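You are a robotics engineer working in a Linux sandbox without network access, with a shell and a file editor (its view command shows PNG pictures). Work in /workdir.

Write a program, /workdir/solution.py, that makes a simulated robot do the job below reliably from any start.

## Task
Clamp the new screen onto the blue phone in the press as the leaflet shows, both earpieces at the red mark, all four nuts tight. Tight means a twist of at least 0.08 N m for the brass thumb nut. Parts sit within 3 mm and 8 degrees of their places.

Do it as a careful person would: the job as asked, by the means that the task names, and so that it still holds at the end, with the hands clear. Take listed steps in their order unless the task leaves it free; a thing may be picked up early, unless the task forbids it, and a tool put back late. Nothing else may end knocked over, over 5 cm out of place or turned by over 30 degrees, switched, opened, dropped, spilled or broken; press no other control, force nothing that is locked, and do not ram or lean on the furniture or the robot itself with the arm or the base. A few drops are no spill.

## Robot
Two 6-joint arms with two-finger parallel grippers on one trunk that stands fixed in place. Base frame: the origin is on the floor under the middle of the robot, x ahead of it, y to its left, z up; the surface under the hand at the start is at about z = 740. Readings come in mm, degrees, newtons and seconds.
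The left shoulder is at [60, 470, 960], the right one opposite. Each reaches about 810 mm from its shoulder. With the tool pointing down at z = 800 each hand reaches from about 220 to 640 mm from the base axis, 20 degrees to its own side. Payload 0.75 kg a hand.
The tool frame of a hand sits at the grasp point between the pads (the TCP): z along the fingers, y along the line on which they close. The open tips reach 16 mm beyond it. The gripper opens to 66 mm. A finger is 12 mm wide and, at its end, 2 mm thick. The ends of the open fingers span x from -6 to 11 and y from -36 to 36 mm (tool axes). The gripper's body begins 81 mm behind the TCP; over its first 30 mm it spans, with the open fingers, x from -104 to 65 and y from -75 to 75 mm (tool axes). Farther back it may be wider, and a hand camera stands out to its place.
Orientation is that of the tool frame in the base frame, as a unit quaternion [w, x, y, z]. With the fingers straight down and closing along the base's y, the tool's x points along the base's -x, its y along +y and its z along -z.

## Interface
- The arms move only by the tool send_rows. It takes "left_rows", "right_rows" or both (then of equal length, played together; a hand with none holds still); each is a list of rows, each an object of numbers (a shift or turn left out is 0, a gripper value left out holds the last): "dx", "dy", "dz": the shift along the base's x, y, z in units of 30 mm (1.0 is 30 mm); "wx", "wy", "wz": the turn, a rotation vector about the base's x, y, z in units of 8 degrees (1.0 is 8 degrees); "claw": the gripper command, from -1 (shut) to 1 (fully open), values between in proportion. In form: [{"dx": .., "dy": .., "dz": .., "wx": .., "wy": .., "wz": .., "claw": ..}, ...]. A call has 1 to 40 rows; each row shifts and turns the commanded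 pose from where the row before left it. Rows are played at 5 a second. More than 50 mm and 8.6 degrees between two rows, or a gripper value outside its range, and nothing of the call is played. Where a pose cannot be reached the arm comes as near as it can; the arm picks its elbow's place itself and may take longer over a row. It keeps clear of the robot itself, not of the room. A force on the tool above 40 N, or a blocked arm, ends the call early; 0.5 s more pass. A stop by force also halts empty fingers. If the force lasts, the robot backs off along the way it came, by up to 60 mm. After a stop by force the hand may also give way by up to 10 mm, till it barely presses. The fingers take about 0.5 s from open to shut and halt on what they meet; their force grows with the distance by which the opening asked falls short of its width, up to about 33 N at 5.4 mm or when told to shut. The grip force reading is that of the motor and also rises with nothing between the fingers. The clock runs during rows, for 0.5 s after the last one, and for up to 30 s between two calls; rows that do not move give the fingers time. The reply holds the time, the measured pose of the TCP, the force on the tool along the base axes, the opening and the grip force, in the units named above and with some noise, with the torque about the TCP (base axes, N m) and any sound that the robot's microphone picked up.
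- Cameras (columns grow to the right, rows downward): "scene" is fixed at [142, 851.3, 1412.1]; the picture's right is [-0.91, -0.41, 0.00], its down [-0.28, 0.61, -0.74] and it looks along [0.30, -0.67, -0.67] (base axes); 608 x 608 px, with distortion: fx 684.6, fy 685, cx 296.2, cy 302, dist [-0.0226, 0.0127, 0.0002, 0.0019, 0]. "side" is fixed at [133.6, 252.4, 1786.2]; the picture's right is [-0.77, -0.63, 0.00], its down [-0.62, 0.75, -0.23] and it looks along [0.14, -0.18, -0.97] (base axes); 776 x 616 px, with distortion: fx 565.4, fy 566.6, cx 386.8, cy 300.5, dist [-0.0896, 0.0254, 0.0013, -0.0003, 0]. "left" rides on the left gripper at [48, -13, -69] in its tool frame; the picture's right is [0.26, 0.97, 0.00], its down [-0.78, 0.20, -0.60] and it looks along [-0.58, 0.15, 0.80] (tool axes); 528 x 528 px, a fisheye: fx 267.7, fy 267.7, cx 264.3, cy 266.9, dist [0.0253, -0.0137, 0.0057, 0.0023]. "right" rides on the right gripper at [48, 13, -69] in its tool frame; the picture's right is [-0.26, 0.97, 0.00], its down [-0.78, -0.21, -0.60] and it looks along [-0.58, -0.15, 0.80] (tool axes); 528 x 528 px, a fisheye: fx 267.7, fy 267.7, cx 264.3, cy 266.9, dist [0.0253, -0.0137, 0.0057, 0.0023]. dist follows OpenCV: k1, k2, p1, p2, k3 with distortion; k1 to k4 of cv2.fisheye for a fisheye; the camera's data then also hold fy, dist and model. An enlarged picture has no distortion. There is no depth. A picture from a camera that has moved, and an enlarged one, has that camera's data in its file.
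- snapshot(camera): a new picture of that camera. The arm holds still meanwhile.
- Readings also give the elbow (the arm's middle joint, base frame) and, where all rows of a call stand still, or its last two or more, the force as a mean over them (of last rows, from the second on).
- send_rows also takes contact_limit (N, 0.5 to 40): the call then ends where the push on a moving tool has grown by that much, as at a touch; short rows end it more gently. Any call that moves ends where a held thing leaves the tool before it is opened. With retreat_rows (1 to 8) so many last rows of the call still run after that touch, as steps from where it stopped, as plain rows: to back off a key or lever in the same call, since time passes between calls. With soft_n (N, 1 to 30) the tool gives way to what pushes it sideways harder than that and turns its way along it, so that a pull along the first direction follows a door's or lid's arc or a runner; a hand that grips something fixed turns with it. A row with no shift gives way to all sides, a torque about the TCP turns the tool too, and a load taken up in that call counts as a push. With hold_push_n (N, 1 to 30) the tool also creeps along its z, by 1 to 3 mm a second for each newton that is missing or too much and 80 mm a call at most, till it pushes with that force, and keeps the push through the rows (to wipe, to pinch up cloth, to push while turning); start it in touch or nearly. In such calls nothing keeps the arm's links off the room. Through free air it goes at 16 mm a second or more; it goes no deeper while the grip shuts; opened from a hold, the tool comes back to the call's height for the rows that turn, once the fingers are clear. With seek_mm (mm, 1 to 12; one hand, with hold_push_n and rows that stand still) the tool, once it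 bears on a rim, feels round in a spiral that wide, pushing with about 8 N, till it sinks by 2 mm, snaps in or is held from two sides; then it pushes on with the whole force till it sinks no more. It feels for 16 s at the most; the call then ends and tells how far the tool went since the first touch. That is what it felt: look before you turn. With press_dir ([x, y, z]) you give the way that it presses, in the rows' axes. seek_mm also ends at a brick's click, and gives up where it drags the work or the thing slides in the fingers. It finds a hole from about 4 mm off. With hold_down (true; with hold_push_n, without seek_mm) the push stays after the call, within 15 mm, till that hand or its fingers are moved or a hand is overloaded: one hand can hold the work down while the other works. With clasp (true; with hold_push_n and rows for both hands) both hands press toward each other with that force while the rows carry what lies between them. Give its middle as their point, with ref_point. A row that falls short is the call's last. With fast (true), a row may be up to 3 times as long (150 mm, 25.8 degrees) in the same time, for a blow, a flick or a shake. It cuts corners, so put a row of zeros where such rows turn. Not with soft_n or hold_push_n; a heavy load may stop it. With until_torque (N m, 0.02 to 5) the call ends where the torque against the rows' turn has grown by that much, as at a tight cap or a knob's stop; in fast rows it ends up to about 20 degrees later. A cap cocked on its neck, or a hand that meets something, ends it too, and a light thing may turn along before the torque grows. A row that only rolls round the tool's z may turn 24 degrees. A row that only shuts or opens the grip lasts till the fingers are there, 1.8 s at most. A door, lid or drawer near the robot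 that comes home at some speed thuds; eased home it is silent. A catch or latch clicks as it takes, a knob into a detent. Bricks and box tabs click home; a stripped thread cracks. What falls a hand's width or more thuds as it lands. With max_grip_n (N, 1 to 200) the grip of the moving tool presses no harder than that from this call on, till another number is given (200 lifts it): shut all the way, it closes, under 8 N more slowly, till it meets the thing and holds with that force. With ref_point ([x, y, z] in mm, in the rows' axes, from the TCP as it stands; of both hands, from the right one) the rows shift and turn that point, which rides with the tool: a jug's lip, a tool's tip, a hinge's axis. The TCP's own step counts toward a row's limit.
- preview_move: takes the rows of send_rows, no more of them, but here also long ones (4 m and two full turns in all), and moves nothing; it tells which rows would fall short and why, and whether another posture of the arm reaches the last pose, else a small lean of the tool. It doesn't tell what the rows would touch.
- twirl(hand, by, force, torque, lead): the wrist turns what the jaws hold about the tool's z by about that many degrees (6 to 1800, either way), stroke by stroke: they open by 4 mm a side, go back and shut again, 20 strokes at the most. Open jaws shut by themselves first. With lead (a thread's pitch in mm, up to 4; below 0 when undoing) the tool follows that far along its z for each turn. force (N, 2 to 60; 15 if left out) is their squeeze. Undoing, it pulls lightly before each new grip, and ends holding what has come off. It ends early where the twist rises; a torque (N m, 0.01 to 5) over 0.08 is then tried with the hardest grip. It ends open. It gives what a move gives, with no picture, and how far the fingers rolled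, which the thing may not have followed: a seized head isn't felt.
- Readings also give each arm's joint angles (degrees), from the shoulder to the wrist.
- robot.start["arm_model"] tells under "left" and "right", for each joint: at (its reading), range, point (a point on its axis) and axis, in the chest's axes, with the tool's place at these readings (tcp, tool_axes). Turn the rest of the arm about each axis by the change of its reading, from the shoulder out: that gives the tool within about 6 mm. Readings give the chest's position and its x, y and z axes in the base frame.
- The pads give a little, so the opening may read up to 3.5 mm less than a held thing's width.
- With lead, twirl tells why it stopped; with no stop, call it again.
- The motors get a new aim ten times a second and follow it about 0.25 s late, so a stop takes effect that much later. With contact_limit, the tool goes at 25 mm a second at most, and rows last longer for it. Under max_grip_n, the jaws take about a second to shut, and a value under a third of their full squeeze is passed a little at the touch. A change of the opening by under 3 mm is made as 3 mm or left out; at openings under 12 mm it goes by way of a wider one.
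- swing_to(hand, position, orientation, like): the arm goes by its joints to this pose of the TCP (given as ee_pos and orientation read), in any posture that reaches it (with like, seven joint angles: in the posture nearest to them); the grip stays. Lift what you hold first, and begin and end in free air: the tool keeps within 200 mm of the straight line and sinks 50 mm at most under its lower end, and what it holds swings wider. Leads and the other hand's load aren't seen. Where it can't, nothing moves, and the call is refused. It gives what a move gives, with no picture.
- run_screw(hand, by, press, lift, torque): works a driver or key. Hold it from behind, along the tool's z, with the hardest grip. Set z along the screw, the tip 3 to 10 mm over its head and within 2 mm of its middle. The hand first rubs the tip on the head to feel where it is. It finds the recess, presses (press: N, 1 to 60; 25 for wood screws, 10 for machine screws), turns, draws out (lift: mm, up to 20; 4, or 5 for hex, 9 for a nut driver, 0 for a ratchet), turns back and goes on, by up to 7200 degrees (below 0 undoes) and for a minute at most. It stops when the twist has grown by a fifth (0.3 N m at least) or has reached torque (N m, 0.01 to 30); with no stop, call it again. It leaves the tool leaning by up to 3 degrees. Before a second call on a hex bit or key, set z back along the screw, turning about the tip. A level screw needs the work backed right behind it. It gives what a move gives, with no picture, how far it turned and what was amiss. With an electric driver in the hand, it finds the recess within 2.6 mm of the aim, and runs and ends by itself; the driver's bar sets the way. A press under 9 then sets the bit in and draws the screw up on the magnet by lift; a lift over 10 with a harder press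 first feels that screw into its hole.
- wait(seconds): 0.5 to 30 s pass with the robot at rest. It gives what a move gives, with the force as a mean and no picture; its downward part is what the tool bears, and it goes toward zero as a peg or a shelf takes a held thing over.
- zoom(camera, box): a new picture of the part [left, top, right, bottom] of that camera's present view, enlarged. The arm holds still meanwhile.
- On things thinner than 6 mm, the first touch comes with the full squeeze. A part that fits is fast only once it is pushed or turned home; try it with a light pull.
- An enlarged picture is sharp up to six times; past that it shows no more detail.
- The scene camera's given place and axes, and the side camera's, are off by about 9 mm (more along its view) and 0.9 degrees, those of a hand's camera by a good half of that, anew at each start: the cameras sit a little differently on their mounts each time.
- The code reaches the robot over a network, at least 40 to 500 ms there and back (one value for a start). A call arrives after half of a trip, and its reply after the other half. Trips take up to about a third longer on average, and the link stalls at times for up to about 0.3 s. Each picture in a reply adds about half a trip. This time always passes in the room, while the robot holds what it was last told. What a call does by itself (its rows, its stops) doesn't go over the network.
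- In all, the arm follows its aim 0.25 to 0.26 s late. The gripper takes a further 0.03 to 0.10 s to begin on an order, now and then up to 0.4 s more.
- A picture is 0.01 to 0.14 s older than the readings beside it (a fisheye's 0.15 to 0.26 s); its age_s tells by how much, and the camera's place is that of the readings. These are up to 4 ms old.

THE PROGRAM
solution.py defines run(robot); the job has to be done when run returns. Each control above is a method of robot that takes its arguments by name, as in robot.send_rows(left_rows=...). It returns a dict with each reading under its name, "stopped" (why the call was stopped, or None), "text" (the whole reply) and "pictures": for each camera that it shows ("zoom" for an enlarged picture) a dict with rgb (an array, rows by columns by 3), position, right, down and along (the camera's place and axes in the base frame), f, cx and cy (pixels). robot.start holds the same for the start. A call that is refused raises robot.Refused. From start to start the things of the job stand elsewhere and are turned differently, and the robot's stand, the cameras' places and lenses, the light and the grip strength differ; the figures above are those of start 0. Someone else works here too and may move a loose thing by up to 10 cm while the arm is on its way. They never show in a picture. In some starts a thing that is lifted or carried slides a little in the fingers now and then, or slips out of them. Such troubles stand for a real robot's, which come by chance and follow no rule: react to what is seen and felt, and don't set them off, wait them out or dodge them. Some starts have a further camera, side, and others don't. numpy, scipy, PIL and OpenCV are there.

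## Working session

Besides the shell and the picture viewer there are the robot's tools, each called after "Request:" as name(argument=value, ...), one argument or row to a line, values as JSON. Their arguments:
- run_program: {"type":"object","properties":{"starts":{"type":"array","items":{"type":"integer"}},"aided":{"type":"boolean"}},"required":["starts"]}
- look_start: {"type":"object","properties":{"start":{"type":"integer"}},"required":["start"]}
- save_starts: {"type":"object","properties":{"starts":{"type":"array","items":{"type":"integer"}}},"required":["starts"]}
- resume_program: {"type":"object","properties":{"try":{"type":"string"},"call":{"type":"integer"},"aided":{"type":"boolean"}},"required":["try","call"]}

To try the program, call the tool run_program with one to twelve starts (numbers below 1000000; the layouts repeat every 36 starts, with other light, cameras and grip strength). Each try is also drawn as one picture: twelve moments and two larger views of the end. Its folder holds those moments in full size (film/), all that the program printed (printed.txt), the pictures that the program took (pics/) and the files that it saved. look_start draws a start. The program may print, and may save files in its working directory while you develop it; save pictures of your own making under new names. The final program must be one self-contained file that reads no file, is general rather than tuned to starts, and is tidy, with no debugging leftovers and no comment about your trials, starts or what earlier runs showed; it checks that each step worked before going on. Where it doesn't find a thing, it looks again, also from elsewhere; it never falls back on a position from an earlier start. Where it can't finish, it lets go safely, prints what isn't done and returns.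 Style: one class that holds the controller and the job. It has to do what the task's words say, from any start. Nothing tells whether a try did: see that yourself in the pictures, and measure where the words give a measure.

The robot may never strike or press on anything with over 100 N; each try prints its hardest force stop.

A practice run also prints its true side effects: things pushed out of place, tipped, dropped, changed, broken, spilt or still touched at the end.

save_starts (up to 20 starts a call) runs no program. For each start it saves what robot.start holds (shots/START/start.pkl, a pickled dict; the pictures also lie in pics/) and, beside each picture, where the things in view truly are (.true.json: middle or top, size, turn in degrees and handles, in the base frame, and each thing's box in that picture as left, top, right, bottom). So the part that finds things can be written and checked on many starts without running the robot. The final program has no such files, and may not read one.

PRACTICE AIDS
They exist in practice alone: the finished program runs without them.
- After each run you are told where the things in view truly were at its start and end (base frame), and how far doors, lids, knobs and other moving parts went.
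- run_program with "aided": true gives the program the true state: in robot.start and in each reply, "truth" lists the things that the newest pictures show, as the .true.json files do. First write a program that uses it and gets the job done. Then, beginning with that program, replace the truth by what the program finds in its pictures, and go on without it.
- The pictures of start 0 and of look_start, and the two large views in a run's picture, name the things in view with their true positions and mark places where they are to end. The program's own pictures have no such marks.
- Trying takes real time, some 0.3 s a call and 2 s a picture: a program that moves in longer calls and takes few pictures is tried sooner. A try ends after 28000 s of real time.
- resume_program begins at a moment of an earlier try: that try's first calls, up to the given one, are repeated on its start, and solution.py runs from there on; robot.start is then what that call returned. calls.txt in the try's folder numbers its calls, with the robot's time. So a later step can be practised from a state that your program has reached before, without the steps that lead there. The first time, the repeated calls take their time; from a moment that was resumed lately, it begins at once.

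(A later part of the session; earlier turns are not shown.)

```bash
cd /workdir && cat dev/aid.py dev/mk.sh dev/fits.py dev/build.py dev/ed.py; ls dev runs
```

```text
"""Development helpers: truth seeds, state pickles."""
import pickle,time,os
from job import *
import job,resource
resource.setrlimit(resource.RLIMIT_DATA,(2200<<20,2200<<20))
np.set_printoptions(precision=2,suppress=True,linewidth=220)
KINDS={'screen press':PRESS,'orange corner stop':STOP,'green rubber pad':GREEN_PAD,'open blue phone':PHONE,'white screen bezel':BEZEL,'new phone screen':SCREEN,'yellow rubber pad':YELLOW_PAD,'pressure plate':PLATE,'red clamp bar':BAR,'brass thumb nut':NUT}
def true_things(tr):
    tr=tr['things'] if isinstance(tr,dict) else tr;out=[]
    for t in tr:
        k=KINDS.get(t['name'])
        if k is None: continue
        x,y,_=t['centre'];z=t['foot_top_z'][0]
        if k is PRESS: P=level(x,y,752,t['yaw']+90)
        elif k is STOP: P=level(x,y,z,t['yaw']+180)@shift(-7,-7)
        elif k in (BAR,NUT): P=level(x,y,z,t['yaw'])
        else: P=level(x,y,752.5 if abs(z-752.5)<1 else z,t['yaw']+90)
        out.append(Record(kind=k,pose=P,slot=None))
    return out
ALL=[PRESS,STOP,BAR,NUT]+FLATS
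class P(pickle.Pickler):
    def persistent_id(s,o):
        for i,k in enumerate(ALL):
            if o is k: return i
class U(pickle.Unpickler):
    def persistent_load(s,i): return ALL[i]
    def find_class(s,m,n): return Record if n in('SimpleNamespace','Record') else super().find_class(m,n)
def save(j,name):
    d={k:v for k,v in j.__dict__.items() if k not in('robot',) and not callable(v)}
    P(open(name+'.pkl','wb')).dump(d);print('SAVED',name,'t',j.now['time_s'],'call',j.calls)
def load(j,path):
    d=U(open(path,'rb')).load()
    if 'time_s' in j.now: assert abs(j.now['time_s']-d['now']['time_s'])<1.0,('wrong call',j.now['time_s'],d['now']['time_s'])
    j.__dict__.update(d)
    for h in j.hands:
        if not hasattr(h,'friction'): h.friction=FRICTION.copy();h.slack=np.zeros(6)
    for t in j.things:
        if not hasattr(t,'slot'): t.slot=inv(j.press.pose)@t.pose if t.seated else None
def xyz(P): return np.r_[P[:3,3],twist(P)[3:]]
def drawfit(pic,shape,pose,others=(),k=1.5):
    im=cv2.resize(np.ascontiguousarray(pic['rgb'][:,:,::-1]),None,fx=k,fy=k,interpolation=cv2.INTER_CUBIC)
    rim=outline(shape,pose,others)
    if len(rim.points)<2: return im
    miss,rows,scale,strength,seen=find_edges(pic,rim,pose,0.6)
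    for p,m,s,sc in zip(project(pic,carry(pose,rim.points)),miss,strength,scale):
        q=(p+0.5)*k-0.5
        if 0<=q[0]<im.shape[1] and 0<=q[1]<im.shape[0]:
            cv2.circle(im,(int(q[0]*16),int(q[1]*16)),18,(0,255,0) if s>0.3 and abs(m)<max(0.9,0.5*sc) else (255,0,255),-1,cv2.LINE_AA,4)
    return im
import inspect
class Dev(ScreenJob):
    n=0;goal=None;verbose=True
    def __init__(self,robot):
        self.calls=0;me=self
        class Proxy:
            start=robot.start;Refused=robot.Refused
            def __getattr__(s,name):
                def f(**k):
                    me.calls+=1;return getattr(robot,name)(**k)
                return f
        super().__init__(Proxy())
    def keep(self,tag):
        self.state_no=getattr(self,'state_no',0)+1;save(self,f'c{self.calls}')
    def make(self,m):
        self.keep('');super().make(m)
    def tighten(self,hand,nut,grip):
        self.keep('');print(f"== t{self.now['time_s']:.0f} tighten",hand.side,xyz(nut.slot)[:3]);super().tighten(hand,nut,grip)
    def tug(self,pull):
        self.keep('');super().tug(pull)
    def wrench(self,hand):
        r=super().wrench(hand);print(f"   wrench {r:.2f} q6 {self.joints(hand)[5]:.0f}",self.now[hand.side+'_moment'][2],self.opening(hand));return r
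    def stroke(self,hand,way,**o):
        r=super().stroke(hand,way,**o)
        if way<0: print('   back',r)
        return r
    def find_parts(self,last_seen=None):
        super().find_parts(last_seen)
        if last_seen is not None: print('   found',self.things[-1].kind.name,xyz(self.things[-1].pose).round(1),round(self.things[-1].merit,2))
    def resume(self,path,call=None):
        load(self,path)
        if call: self.calls=call
        steps=ScreenJob.steps(self)
        self.steps=lambda: ([('shift',lambda:self.shift_press([self.press],self.awkwardness))] if all(t.slot is None for t in self.things) else [])+steps[1:]
    def measure(self,hand,pics,shape,guess,spread,others=(),**o):
        seen=super().measure(hand,pics,shape,guess,spread,others,**o)
        tag=inspect.stack(0)[1].function
        if tag in('scan','<listcomp>','sight_press'): return seen
        if tag=='<genexpr>':
            if spread[0]>5 : return seen
            tag='aim_at'
        camera=self.camera(hand);name=([k.name for k in ALL if k.shape is shape]+['?'])[0]
        others=[([solid(layers(*finger(self.opening(hand),s))) for s in(-1,1)],inv(hand.mount))]+[(t.kind.shape,inv(camera)@t.pose) for t in others]
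        Dev.n+=1;os.makedirs('fits',exist_ok=True)
        im=drawfit(pics[0],shape,seen.pose,others)
        cv2.putText(im,f'{Dev.n} {tag} {name} {seen.share:.2f} t{self.now["time_s"]:.0f}',(5,22),0,0.7,(0,255,255),2)
        cv2.imwrite(f'fits/{Dev.n:03d}.jpg',im,[cv2.IMWRITE_JPEG_QUALITY,85])
        print(f'  [{Dev.n}] t{self.now["time_s"]:.0f} {tag} {name[:6]} {seen.share:.2f}/{seen.hits:.0f}',twist(inv(guess)@seen.place).round(1))
        return seen
    def snap(self,hand,tag,points=None):
        Dev.n+=1;os.makedirs('fits',exist_ok=True)
        pic=self.look(hand) if points is None else self.close_up(hand,points)
        im=cv2.resize(np.ascontiguousarray(pic['rgb'][:,:,::-1]),None,fx=1.5,fy=1.5,interpolation=cv2.INTER_CUBIC)
        cv2.putText(im,f'{Dev.n} {tag}',(5,22),0,0.7,(0,255,255),2);cv2.imwrite(f'fits/{Dev.n:03d}.jpg',im)
    def aim_at(self,hand,slot):
        Dev.goal=super().aim_at(hand,slot);return Dev.goal
    def let_go(self,hand):
        Dev.goal=None;super().let_go(hand)
    def carry_out(self,m):
        g=m.thing.kind.grips[m.way[1]]
        print(f"== t{self.now['time_s']:.0f}",m.thing.kind.name,'LR'[m.way[0]],'x%.0f'%g.point[0],g.style,'cost %.0f'%m.cost,'from',xyz(m.thing.pose)[[0,1,2,5]].round(),*(('slot',xyz(m.slot)[[0,1,2,5]].round()) if m.slot is not None else ('to',xyz(m.goal)[[0,1,5]].round())))
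        super().carry_out(m)
    def shut_jaws(self,hand,f):
        super().shut_jaws(hand,f);print('   shut',self.opening(hand),self.now[hand.side+'_finger_force'])
    def pull(self,hand,path):
        print(f"== t{self.now['time_s']:.0f} pull",hand.side,xyz(path[0])[[0,1,5]],'->',xyz(path[-1])[[0,1,5]]);t=self.tool(hand)
        super().pull(hand,path);print('   pulled',gap(t,self.tool(hand)).round(1),self.opening(hand),f"t{self.now['time_s']:.0f}")
    def sight_press(self,hand,error=3.0):
        r=super().sight_press(hand,error)
        if self.things: print('   sight',r,xyz(self.press.pose)[[0,1,5]])
        return r
def traced(name):
    def f(self,hand,*a,**k):
        r=getattr(ScreenJob,name)(self,hand,*a,**k)
        if Dev.goal is not None and hand.held and Dev.verbose: print(f'     {name:7s}',twist(inv(Dev.goal)@self.held_at(hand)).round(1),np.round(self.now[hand.side+'_force']))
        return r
    return f
for name in('steer','settle','lower','wiggle'): setattr(Dev,name,traced(name))
def logged_drive(self,hand,waypoints,speed,*a,**k):
    before=self.joints(hand)-hand.offsets;prev=(waypoints[-2]-hand.offsets if len(waypoints)>1 else before);old=hand.aim.copy()
    r=ScreenJob.drive(self,hand,waypoints,speed,*a,**k)
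    st=[f.function for f in inspect.stack(0)[1:5]]
    with open('drives.pkl','ab') as f: pickle.dump(dict(t=self.now['time_s'],side=hand.side,before=before,prev=prev,goal=waypoints[-1]-hand.offsets,old=old,aim=hand.aim.copy(),after=self.joints(hand)-hand.offsets,slack=hand.slack.copy(),friction=hand.friction.copy(),who=st,held=hand.held and hand.held.kind.name,speed=speed),f)
    return r
Dev.drive=logged_drive
#!/bin/bash
# mk.sh [RUNDIR STATE [CALL]]
cd /workdir; python3 dev/build.py
if [ -n "$1" ]; then sed "s|#RESUME|j.resume('/workdir/runs/$1/$2.pkl',${3:-None})|" dev/full.py > solution.py; else cp dev/full.py solution.py; fi
import sys,glob,cv2,numpy as np
run=glob.glob(f'/workdir/runs/{sys.argv[1]}*')[0];F=sorted(glob.glob(run+'/fits/*.jpg'))
if len(sys.argv)>2:
    N=[]
    for a in sys.argv[2].split(','):
        N+=list(range(int(a.split('-')[0]),int(a.split('-')[-1])+1))
    F=[f'{run}/fits/{n:03d}.jpg' for n in N]
ims=[cv2.imread(f) for f in F];ims=[i for i in ims if i is not None];n=len(ims);cols=min(n,2) if n<=4 else 3 if n<=6 else 4 if n<=12 else 5;size=min(792,1700//cols)
ims=[cv2.resize(i,(size,size),interpolation=cv2.INTER_AREA) for i in ims]
while len(ims)%cols: ims.append(np.zeros_like(ims[0]))
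cv2.imwrite('/tmp/a.png',np.vstack([np.hstack(ims[i:i+cols]) for i in range(0,len(ims),cols)]))
import glob
src=''.join(open(f).read() for f in sorted(glob.glob('/workdir/src/[a-z]_*.py')))
open('/workdir/dev/job.py','w').write(src)
def sub(p,a,b):
    p='/workdir/src/'+p if '/' not in p else p
    s=open(p).read();assert a in s,(p,a);open(p,'w').write(s.replace(a,b))
def between(p,a,b,new):
    p='/workdir/src/'+p if '/' not in p else p
    s=open(p).read();i=s.index(a);k=s.index(b,i) if b else len(s);open(p,'w').write(s[:i]+new+s[k:])
dev:
__pycache__
aid.py
build.py
callno.py
core.py
det.py
drives.py
ed.py
fits.py
full.py
geo.py
job.py
lay.py
lib0.py
mk.sh
p2.py
p3.py
plot.py
shapes.py
sheet.py
viz.py

runs:
002_start0
003_start0
004_start0
005_start10
005_start12
006_start10
007_start10
008_start0
009_start10
010_start10
011_start10
012_start10
013_start10
014_start10
015_start10
016_start4
017_start4
018_start4
019_start1
019_start4
020_start0
020_start2
020_start3
021_start10
021_start11
021_start12
021_start13
021_start14
021_start15
021_start16
021_start5
021_start6
021_start7
021_start8
021_start9
022_start0
023_start0
024_start0
025_start0
026_start7
027_start7
028_start7
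029_start7
030_start7
031_start7
032_start7
033_start7
034_start7
035_start7
036_start7
037_start7
038_start7
039_start7
040_start7
041_start7
042_start7
043_start7
044_start7
```

```bash
cd /workdir && head -c 6000 runs/044_start7/printed.txt; python3 dev/fits.py 044 1-12
```

```text
SAVED c659 t 1217.3 call 659
== t1217 thumb nut L x0 (3, 270, 0) cost 10 from [270.  75. 740.   0.] slot [-30.  44.  48.   0.]
  [1] t1231 locate thumb  0.00/0 [0. 0. 0. 0. 0. 0.]
the thumb nut is not where it was; looking again
   sight True [416.74   7.87  -6.69]
   found thumb nut [413.  -90.4 740.    0.    0.    1.2] 0.79
SAVED c707 t 1309.5 call 707
== t1310 thumb nut R x-0 (3, 90, 0) cost 41 from [413. -90. 740.   1.] to [270.   0.   0.]
  [2] t1320 locate thumb  0.80/72 [ 0.2 -1.4 -2.  -0.  -0.  -0.4]
   shut 22.4 33.0
  [3] t1329 check_hold thumb  0.66/38 [-0.2  2.1 -3.6 -0.3  0.   0.6]
  [4] t1329 check_hold thumb  0.72/40 [-0.3  1.5 -3.5 -9.5  2.3  0.2]
SAVED c722 t 1339.7 call 722
== t1340 thumb nut L x0 (3, 270, 0) cost 10 from [270.   0. 740.   0.] slot [-30.  44.  48.   0.]
  [5] t1353 locate thumb  0.72/66 [ 0.1  2.5 -2.1  0.   0.   1.4]
   shut 22.4 33.6
  [6] t1367 check_hold thumb  0.70/40 [ 1.3 -1.9 -3.8  0.4  0.1 -0.4]
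  [7] t1367 check_hold thumb  0.71/45 [ 1.4 -1.6 -4.  10.2  1.8  1.3]
  [8] t1372 check_hold thumb  0.69/40 [ 0.  -1.1 -1.1  0.1  0.1 -0. ]
  [9] t1372 check_hold thumb  0.76/49 [-0.1 -1.3 -1.9  8.8  3.   3.2]
  [10] t1372 aim_at press 1.00/43 [-0.1  0.1 -0.2  0.2  0.  -0.1]
     settle  [-0.5  0.3  5.8  0.2 -0.  -0.1] [-1.  0.  2.]
     lower   [-0.5  1.4 -2.9  0.5  0.1 -0.1] [-5.  8.  2.]
     wiggle  [-1.2  1.9 -3.3  0.7  0.3 -0.2] [-5.  7.  1.]
  [11] t1382 check_hold thumb  0.61/35 [-0.  -0.1 -0.2  0.1  0.   0.2]
  [12] t1382 check_hold thumb  0.78/48 [-0.4  0.5  0.1  8.9  3.5  0.6]
     settle  [-0.4  0.7  7.6  0.2 -0.3 -0.5] [ 7. -8. -4.]
     lower   [-0.7  2.1 -1.5  0.6 -0.1 -0.5] [-2.  2.  2.]
     wiggle  [-1.7  1.6 -2.8  0.5  0.2 -0.5] [-4.  3.  3.]
  [13] t1395 check_hold thumb  0.76/47 [ 0.1  0.  -0.1  0.1 -0.   0.1]
     settle  [-0.1 -0.4  6.2 -0.3  0.3  3. ] [ 6. -7. -4.]
     lower   [-0.7 -0.4 -1.6 -0.2  0.6  3.1] [-3.  3.  3.]
     wiggle  [-0.6 -0.2 -2.4 -0.1  0.5  3. ] [-3.  3.  1.]
  [14] t1407 check_hold thumb  0.77/48 [ 0.   0.2  0.1  0.1 -0.1  0.2]
  [15] t1411 locate thumb  0.21/19 [-0.7 -5.1  0.2  0.  -0.  -1. ]
the thumb nut is not in its place; looking again
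   sight True [416.85   7.73  -6.69]
   found thumb nut [391.8  54.6 798.6 -22.6 -13.2  -0.2] 0.62
SAVED c778 t 1436.5 call 778
== t1436 tighten right [ 30. -44.  48.]
  [16] t1450 locate thumb  0.93/82 [-0.5  0.2 -0.8  0.   0.1  0.6]
   back 0.09
  [17] t1456 locate thumb  0.99/90 [ 1.2  0.2  0.8  0.  -0.  -1. ]
   shut 22.4 32.8
   wrench 0.00 q6 164 0.17 22.4
   back 0.09
  [18] t1472 locate thumb  0.98/89 [ 0.3  0.1 -0.8 -0.  -0.   0.5]
   shut 22.4 32.8
   wrench 0.00 q6 164 0.12 22.4
   back 0.07
  [19] t1485 locate thumb  0.99/90 [-0.1  0.  -0.7 -0.  -0.1  0.9]
   shut 22.4 32.8
   wrench 0.00 q6 164 0.13 22.4
   back 0.1
  [20] t1501 locate thumb  1.00/91 [-0.   0.1 -0.6 -0.  -0.   1.3]
   shut 22.4 33.3
   wrench 0.00 q6 164 0.13 22.4
   back 0.12
  [21] t1517 locate thumb  0.98/89 [-0.1 -0.3 -0.9 -0.  -0.  -0. ]
   shut 22.4 32.7
   wrench 0.00 q6 164 0.13 22.4
   back 0.07
  [22] t1532 locate thumb  0.97/88 [ 0.2  0.3 -1.2 -0.  -0.   0.6]
   shut 22.4 32.5
   wrench 0.00 q6 164 0.11 22.4
   back 0.12
  [23] t1547 locate thumb  0.96/88 [-0.2  0.2 -0.8 -0.  -0.   1. ]
   shut 22.7 33.5
   wrench 0.27 q6 -94 0.18 22.0
SAVED c845 t 1564.4 call 845
== t1564 tighten left [30. 44. 48.]
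  [24] t1577 locate thumb  0.87/79 [ 0.8  1.3  0.6  0.1 -0.1 -2.3]
   back 0.06
  [25] t1584 locate thumb  0.97/87 [-1.5 -1.2 -1.1  0.   0.  -1.2]
   shut 22.4 33.0
   wrench 0.00 q6 -160 0.13 22.4
   back 0.08
  [26] t1600 locate thumb  0.98/88 [ 0.2 -0.6 -0.4 -0.1  0.   0.4]
   shut 22.7 32.4
   wrench 0.00 q6 -160 0.08 22.4
   back 0.05
  [27] t1618 locate thumb  0.97/87 [-0.1 -0.1 -0.6 -0.1 -0.  -1.6]
   shut 22.4 32.9
   wrench 0.00 q6 -160 0.14 22.4
   back 0.08
  [28] t1633 locate thumb  0.98/87 [ 0.2  0.3 -0.5 -0.1  0.   0.7]
   shut 22.7 33.1
   wrench 0.00 q6 -160 0.14 22.7
   back 0.07
  [29] t1651 locate thumb  0.95/85 [ 0.1 -0.2 -1.2 -0.1 -0.  -1.3]
   shut 22.7 32.7
   wrench 0.00 q6 -160 0.1 22.7
   back 0.08
  [30] t1665 locate thumb  0.91/84 [-0.1  0.3 -0.7 -0.1 -0.   1.5]
   shut 22.7 33.5
   wrench 0.00 q6 -160 0.1 22.4
   back 0.12
  [31] t1679 locate thumb  0.93/83 [-0.1 -0.2 -1.1 -0.1 -0.  -1.2]
   shut 22.7 33.0
   wrench 0.32 q6 53 0.37 22.7
SAVED c912 t 1694.6 call 912
== t1695 tighten right [-30. -44.  48.]
  [32] t1706 locate thumb  0.97/86 [-0.5 -0.5  0.3 -0.   0.   3.2]
   back 0.1
  [33] t1721 locate thumb  0.80/71 [ 1.4  1.   0.   0.  -0.  -0.7]
   shut 22.7 33.3
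   wrench 0.00 q6 164 0.15 22.7
   back 0.07
  [34] t1735 locate thumb  0.80/72 [ 0.6  0.1 -0.7  0.  -0.1  0.2]
   shut 22.7 33.2
   wrench 0.00 q6 164 0.12 22.4
   back 0.12
  [35] t1755 locate thumb  0.82/73 [-0.   0.  -0.6  0.  -0.1  0.9]
   shut 22.7 32.9
   wrench 0.00 q6 164 0.09 22.4
   back 0.09
  [36] t1774 locate thumb  0.84/76 [-0.3 -0.3 -1.1  0.  -0.1 -0.3]
   shut 22.9 33.2
   wrench 0.00 q6 164 0.05 22.9
   back 0.07
  [37] t1790 locate thumb  0.81/74 [ 0.   0.3 -0.8  0.  -0.   0.6]
   shut 22.9 32.9
   wrench 0.00 q6 164 0.09 22.9
   back 0.17
  [38] t1803 locate thumb  0.83/74 [ 0.1 -0.1 -0.8  0.  -0.1  1.6]
   shut 22.9 32.8
   wrench 0.00 q6 164 0.1 22.9
   back 0.1
  [39] t1820 locate thumb  0.83/74 [-0.1 -0.2 -0.9  0.  -0.1  1.2]
   shut 22.7 32.7
   wrench 0.00 q6 -88 0.12 21.3
   back 0.03
  [40] t1835 locate thumb  0.83/75 [ 0.2  0.2 -0.6  0.  -0.   0.5]
   shut 22.4 32.6
   wrench 0.00 q6 -145 -0.12 13.4
   back 0.1
  [41] t1846 locate thumb  0.87/78 [-1.6 -1.4 -0.   0.  -0.  -1.1]
   shut 22.2 33.3
   wrench 0.21 q6 -138 0.22 22.7
SAVED c1013 t 1862.7 call 1013
== t1863 tighten left [-30.  44.  48.]
  [42] t1877 locate thumb  0.45/41 [-1.1 -6.4 -0.5  0.   0.   1.4]
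the thumb nut is not where it was; looking again
   sight True [416.69   7.6   -6.64]
SAVED c1026 t 1886.8 call 1026
== t1887 tighten left [-30.  44.  48.]
  [43] t1893 locate thumb  0.45/41 [-1.1 -5.8 -0.6 -0
```

View /tmp/a.png

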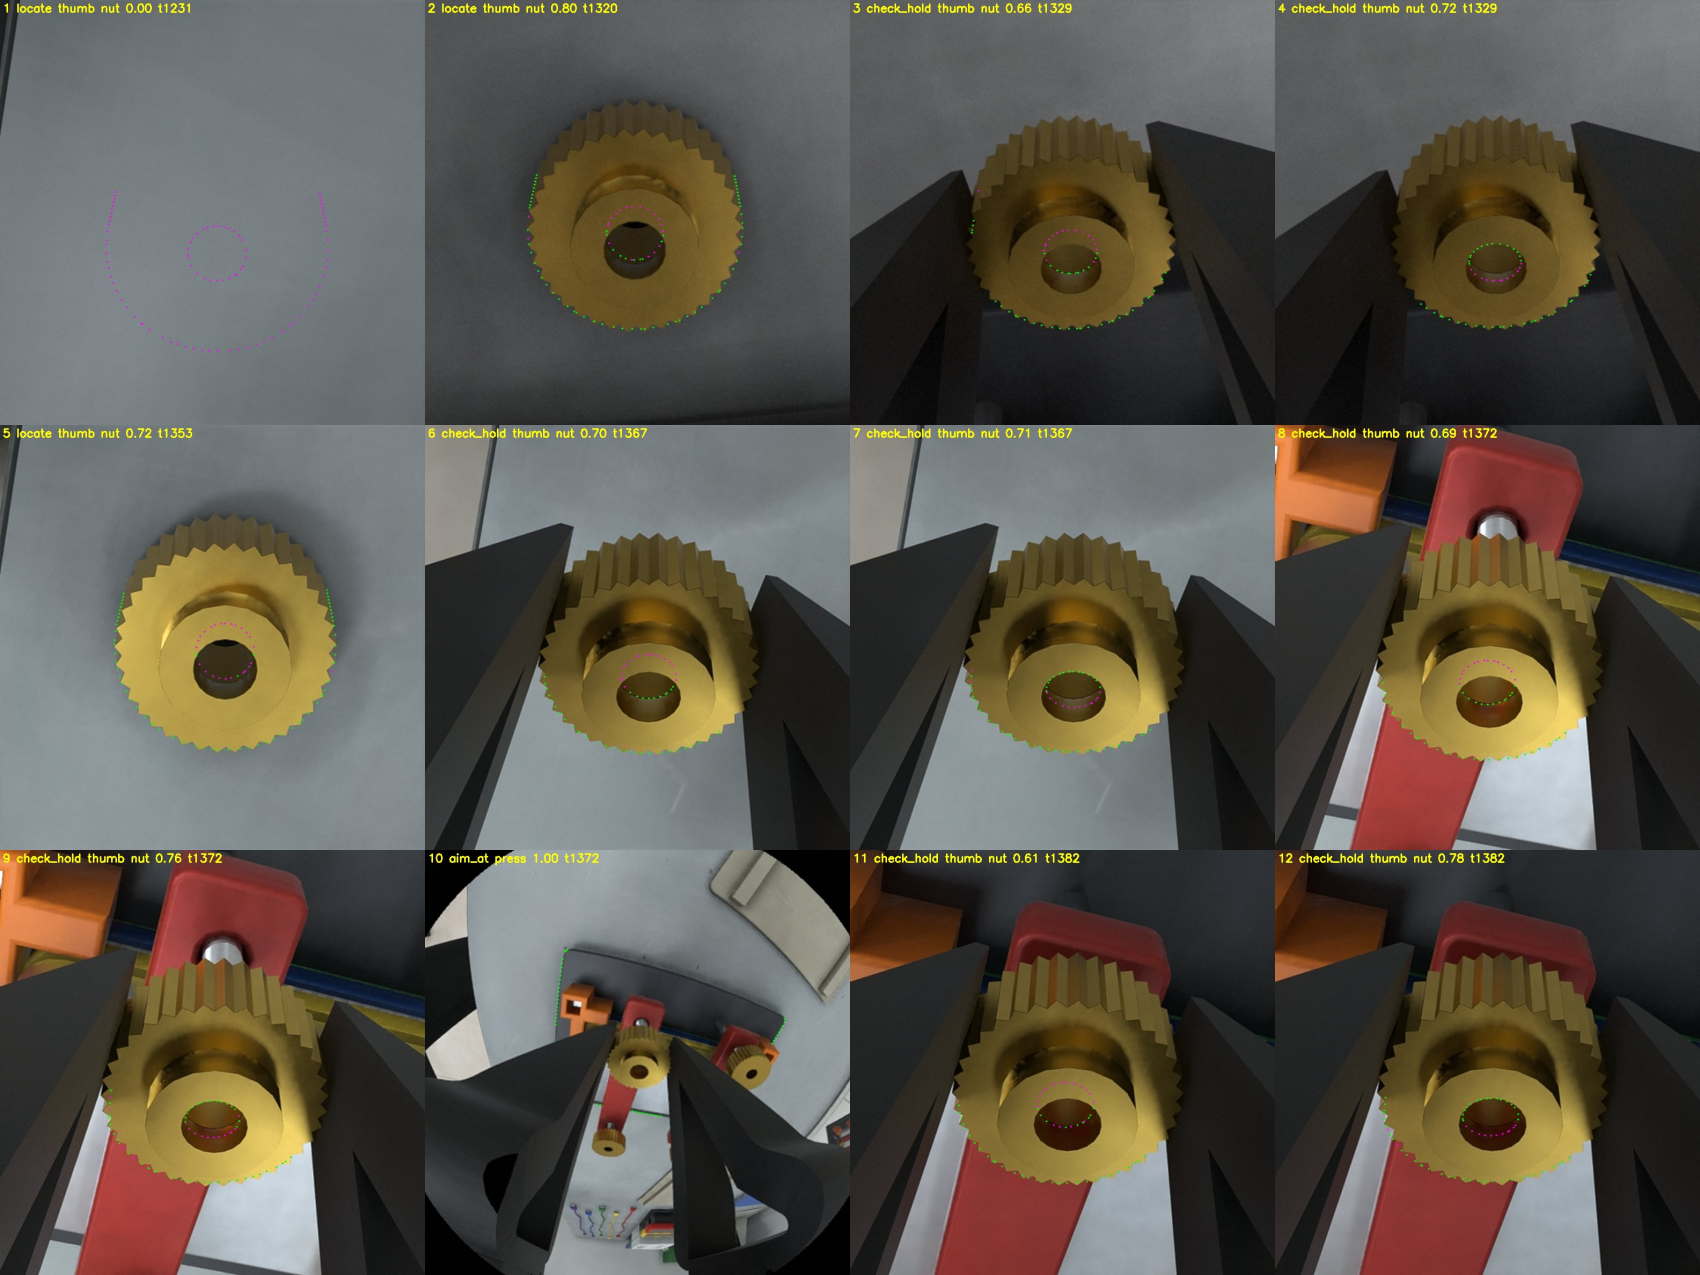

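```bash
cd /workdir && grep -v '^\s*$' runs/043_start7/printed.txt | grep -v 'settle\|lower\|wiggle' | head -120
```

```text
SAVED c521 t 967.4 call 521
== t967 thumb nut R x-0 (3, 90, 0) cost 10 from [ 389. -168.  740.    0.] slot [ 30. -44.  48.   0.]
  [1] t978 locate thumb  0.99/87 [-0.  -0.1  0.7  0.   0.  -2.3]
   shut 22.9 33.1
  [2] t989 check_hold thumb  0.89/56 [ 0.3 -0.8  0.5 -0.4  0.6 -0.1]
  [3] t994 check_hold thumb  0.92/63 [ 0.   0.6 -0.6  0.7  0.2 -1.2]
  [4] t994 aim_at press 0.64/62 [-0.5 -0.2  0.2  0.1  0.1  0.1]
  [5] t1010 check_hold thumb  0.96/63 [-0.  -0.6 -0.3  0.4  0.7 -0.4]
  [6] t1020 locate thumb  0.93/84 [ 0.8  0.6  0.1 -0.  -0.   3.2]
SAVED c552 t 1019.9 call 552
== t1020 thumb nut R x-0 (3, 90, 0) cost 10 from [ 304. -177.  740.   -0.] slot [-30. -44.  48.   0.]
  [7] t1031 locate thumb  0.99/89 [-0.8 -0.1  1.3 -0.   0.   1. ]
   shut 22.7 32.8
  [8] t1044 check_hold thumb  0.77/51 [ 0.1  0.3 -1.1 -3.2  1.9 -1. ]
  [9] t1049 check_hold thumb  0.94/65 [-0.5 -0.5  0.7  2.8 -0.3 -1.8]
  [10] t1049 aim_at press 0.74/55 [ 0.2  0.4 -0.  -0.1  0.  -0. ]
  [11] t1060 check_hold thumb  0.98/60 [ 0.3  0.4 -0.7 -2.7 -0.4  0.4]
  [12] t1075 check_hold thumb  1.00/55 [ 0.2 -1.4  0.2  0.9  0.8 -0.4]
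  [13] t1084 locate thumb  0.97/89 [ 0.3  0.3  0.1  0.   0.1 -2.2]
SAVED c590 t 1084.4 call 590
== t1084 thumb nut R x-0 (3, 90, 0) cost 46 from [ 378. -332.  740.    1.] to [270.  75.   0.]
  [14] t1097 locate thumb  0.94/85 [-0.8 -0.4  0.9  0.1 -0.  -1.3]
   shut 22.9 33.0
  [15] t1111 check_hold thumb  0.91/61 [-0.1 -0.  -0.7 -0.3  0.3 -1.2]
SAVED c610 t 1124.0 call 610
== t1124 thumb nut L x0 (3, 270, 0) cost 10 from [270.  75. 740.   0.] slot [30. 44. 48. 60.]
  [16] t1138 locate thumb  0.97/88 [ 0.9  0.8  0.7 -0.  -0.   3.1]
   shut 22.9 33.4
  [17] t1146 check_hold thumb  0.95/59 [ 0.6  0.5  0.2  0.6 -0.5 -0.5]
  [18] t1152 check_hold thumb  0.93/58 [-0.3  0.3  0.1  0.7  1.  -0.1]
  [19] t1152 aim_at press 0.97/97 [ 0.8  0.3  0.1 -0.6  0.2 -0.1]
  [20] t1161 check_hold thumb  0.93/52 [ 0.4  1.  -0.4  0.4 -0.4  0. ]
  [21] t1171 locate thumb  0.93/84 [-0.6 -0.4  0.2  0.  -0.   2.5]
SAVED c636 t 1171.3 call 636
== t1171 thumb nut R x-0 (3, 90, 0) cost 53 from [ 370. -106.  740.   -0.] to [270.  75.   0.]
  [22] t1190 locate thumb  0.97/87 [-0.1 -0.7  1.2 -0.  -0.  -1.9]
   shut 22.4 33.4
  [23] t1206 check_hold thumb  0.90/59 [ 1.1  1.1  1.1 -0.1 -0.9 -0.4]
SAVED c659 t 1217.3 call 659
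== t1217 thumb nut L x0 (3, 270, 0) cost 10 from [270.  75. 740.   0.] slot [-30.  44.  48.  60.]
  [24] t1231 locate thumb  0.98/89 [-1.   0.1  0.6 -0.  -0.   3.3]
   shut 22.4 33.0
  [25] t1239 check_hold thumb  0.99/55 [ 0.8  0.9  0.6  0.8 -1.2 -0.6]
  [26] t1244 check_hold thumb  0.94/52 [ 0.2  0.1  0.1  0.1 -0.6 -1. ]
  [27] t1244 aim_at press 1.00/90 [ 0.3  0.1  0.5  0.   0.1 -0.1]
  [28] t1258 check_hold thumb  1.00/55 [ 0.1 -0.3 -1.3  6.5  0.8 -0.4]
  [29] t1268 locate thumb  0.16/15 [-2.6 -4.  -0.1 -0.   0.  -0.4]
the thumb nut is not in its place; looking again
   sight True [416.64   7.91  -6.65]
   found thumb nut [383.3 -49.3 775.2 -19.4   1.3  -2.2] 0.58
SAVED c698 t 1290.4 call 698
== t1290 thumb nut L x-0 (3, 90, 0) cost 10 from [383. -49. 775.  -2.] slot [-30.  44.  48.   0.]
  [30] t1298 locate thumb  0.00/0 [ 0.  0.  0.  0. -0. -0.]
the thumb nut is not where it was; looking again
   sight True [416.86   7.64  -6.69]
   found thumb nut [503.   45.8 735.7   1.2   0.    0. ] 0.81
Stopped because there is no way to get the thumb nut into the press. Not done: fitting the thumb nuts, tightening the nuts, putting the press back.
END t 1336.0 calls 716
```

```bash
cd /workdir && ls runs/043_start7 runs/044_start7 | head -80; cat dev/full.py; ls shots | head -50
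```

```text
runs/043_start7:
c521.pkl
c552.pkl
c590.pkl
c610.pkl
c636.pkl
c659.pkl
c698.pkl
calls.txt
drives.pkl
film
film.png
fits
pics
printed.txt
solution.py

runs/044_start7:
c1013.pkl
c1026.pkl
c1037.pkl
c1048.pkl
c1059.pkl
c1070.pkl
c1081.pkl
c659.pkl
c707.pkl
c722.pkl
c778.pkl
c845.pkl
c912.pkl
calls.txt
drives.pkl
film
film.png
fits
pics
printed.txt
solution.py
import sys; sys.path.insert(0,'/workdir/dev')
from aid import *
def run(robot):
    j=Dev(robot)
    #RESUME
    try: j.work()
    except Exception:
        import traceback;traceback.print_exc(file=sys.stdout)
    print('END t',j.now['time_s'],'calls',j.calls)
    print('\n'*3000)
0
1
10
11
12
13
14
15
16
17
2
3
4
5
6
7
8
9
```

```bash
cd /workdir && sed -n 636,664p runs/043_start7/calls.txt | cut -c1-220; echo; sed -n 636,664p runs/044_start7/calls.txt | cut -c1-220; ls runs/044_start7/film runs/044_start7/pics | head -40
```

```text
636 1171.6 s zoom
637 1175.8 s swing_to
638 1183.2 s send_rows
639 1184.6 s send_rows
640 1185.5 s swing_to
641 1190.5 s send_rows
642 1190.8 s zoom
643 1192.3 s send_rows
644 1193.5 s send_rows
645 1194.8 s send_rows
646 1196.2 s send_rows
647 1197.5 s send_rows
648 1198.7 s send_rows
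649 1200.1 s send_rows
650 1201.4 s send_rows
651 1202.8 s send_rows
652 1204.3 s send_rows
653 1206.5 s send_rows
654 1206.8 s zoom
655 1207.9 s swing_to
656 1212.0 s send_rows
657 1213.8 s send_rows
658 1215.0 s send_rows
659 1217.3 s send_rows
660 1218.7 s swing_to
661 1223.7 s send_rows
662 1225.0 s send_rows
663 1226.0 s swing_to
664 1231.0 s send_rows

636 1171.6 s zoom
637 1175.8 s swing_to
638 1183.2 s send_rows
639 1184.6 s send_rows
640 1185.5 s swing_to
641 1190.5 s send_rows
642 1190.8 s zoom
643 1192.3 s send_rows
644 1193.5 s send_rows
645 1194.8 s send_rows
646 1196.2 s send_rows
647 1197.5 s send_rows
648 1198.7 s send_rows
649 1200.1 s send_rows
650 1201.4 s send_rows
651 1202.8 s send_rows
652 1204.3 s send_rows
653 1206.6 s send_rows
654 1206.8 s zoom
655 1208.0 s swing_to
656 1212.2 s send_rows
657 1213.9 s send_rows
658 1215.3 s send_rows
659 1217.6 s send_rows
660 1219.0 s swing_to
661 1224.0 s send_rows
662 1225.4 s send_rows
663 1226.3 s swing_to
664 1231.3 s send_rows
runs/044_start7/film:
00_967s.png
01_1020s.png
02_1132s.png
03_1192s.png
04_1255s.png
05_1322s.png
06_1467s.png
07_1547s.png
08_1630s.png
09_1717s.png
10_1903s.png
11_1989s.png

runs/044_start7/pics:
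1000_zoom.json
1000_zoom.png
1006_zoom.json
1006_zoom.png
1016_zoom.json
1016_zoom.png
1026_zoom.json
1026_zoom.png
1033_zoom.json
1033_zoom.png
1039_zoom.json
1039_zoom.png
1048_zoom.json
1048_zoom.png
1061_zoom.json
1061_zoom.png
1071_zoom.json
1071_zoom.png
1090_zoom.json
1090_zoom.png
1097_left.json
1097_left.png
1101_zoom.json
1101_zoom.png
1109_left.json
```

View /workdir/runs/044_start7/film.png

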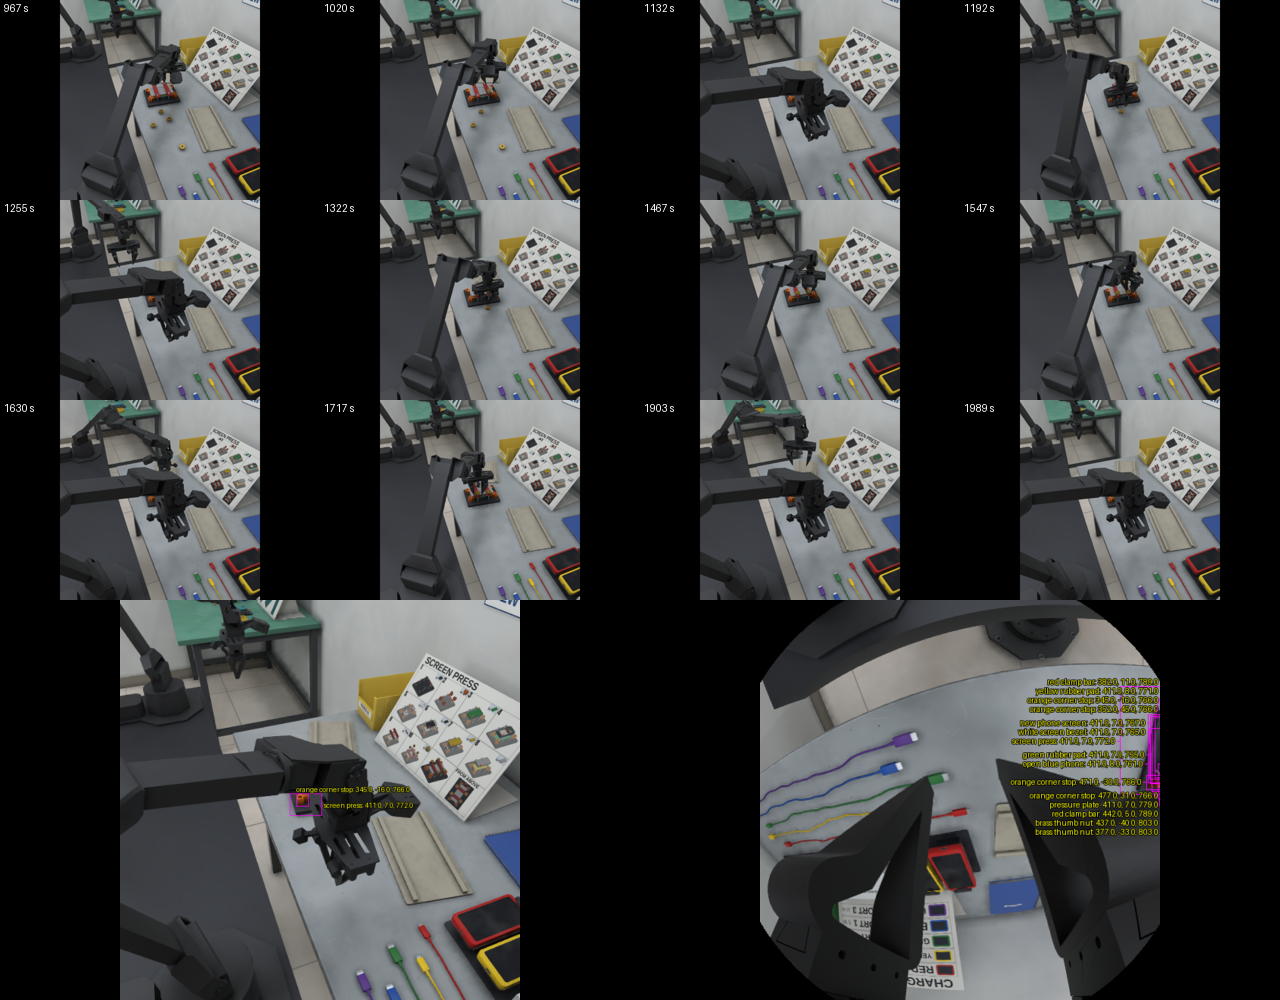

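```bash
cd /workdir && ls runs/044_start7/pics | sort -n | head -20; ls runs/043_start7/pics | sort -n | sed -n 1,80p | tr '\n' ' '; python3 - <<'E'
import cv2,numpy as np
ims=[cv2.imread(f'/workdir/runs/044_start7/film/{n}') for n in ('03_1192s.png','04_1255s.png','05_1322s.png')]
print(ims[0].shape)
cv2.imwrite('/tmp/a.png',np.hstack([cv2.resize(i[150:450,150:450],None,fx=2,fy=2,interpolation=cv2.INTER_CUBIC) for i in ims]))
E
```

```text
728_zoom.json
728_zoom.png
735_left.json
735_left.png
738_left.json
738_left.png
742_left.json
742_left.png
745_left.json
745_left.png
748_left.json
748_left.png
751_left.json
751_left.png
754_left.json
754_left.png
757_left.json
757_left.png
762_right.json
762_right.png
578_right.json 578_right.png 582_zoom.json 582_zoom.png 590_zoom.json 590_zoom.png 594_zoom.json 594_zoom.png 595_right.json 595_right.png 605_zoom.json 605_zoom.png 610_zoom.json 610_zoom.png 614_zoom.json 614_zoom.png 625_zoom.json 625_zoom.png 628_zoom.json 628_zoom.png 629_right.json 629_right.png 635_zoom.json 635_zoom.png 644_zoom.json 644_zoom.png 649_zoom.json 649_zoom.png 653_zoom.json 653_zoom.png 665_zoom.json 665_zoom.png 676_zoom.json 676_zoom.png 682_zoom.json 682_zoom.png 685_zoom.json 685_zoom.png 686_left.json 686_left.png 692_zoom.json 692_zoom.png 697_zoom.json 697_zoom.png 703_zoom.json 703_zoom.png 715_zoom.json 715_zoom.png 727_zoom.json 727_zoom.png 733_zoom.json 733_zoom.png 736_zoom.json 736_zoom.png 737_left.json 737_left.png 745_zoom.json 745_zoom.png 750_zoom.json 750_zoom.png 758_left.json 758_left.png 761_left.json 761_left.png 765_zoom.json 765_zoom.png 772_left.json 772_left.png 777_right.json 777_right.png (400, 640, 3)
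```

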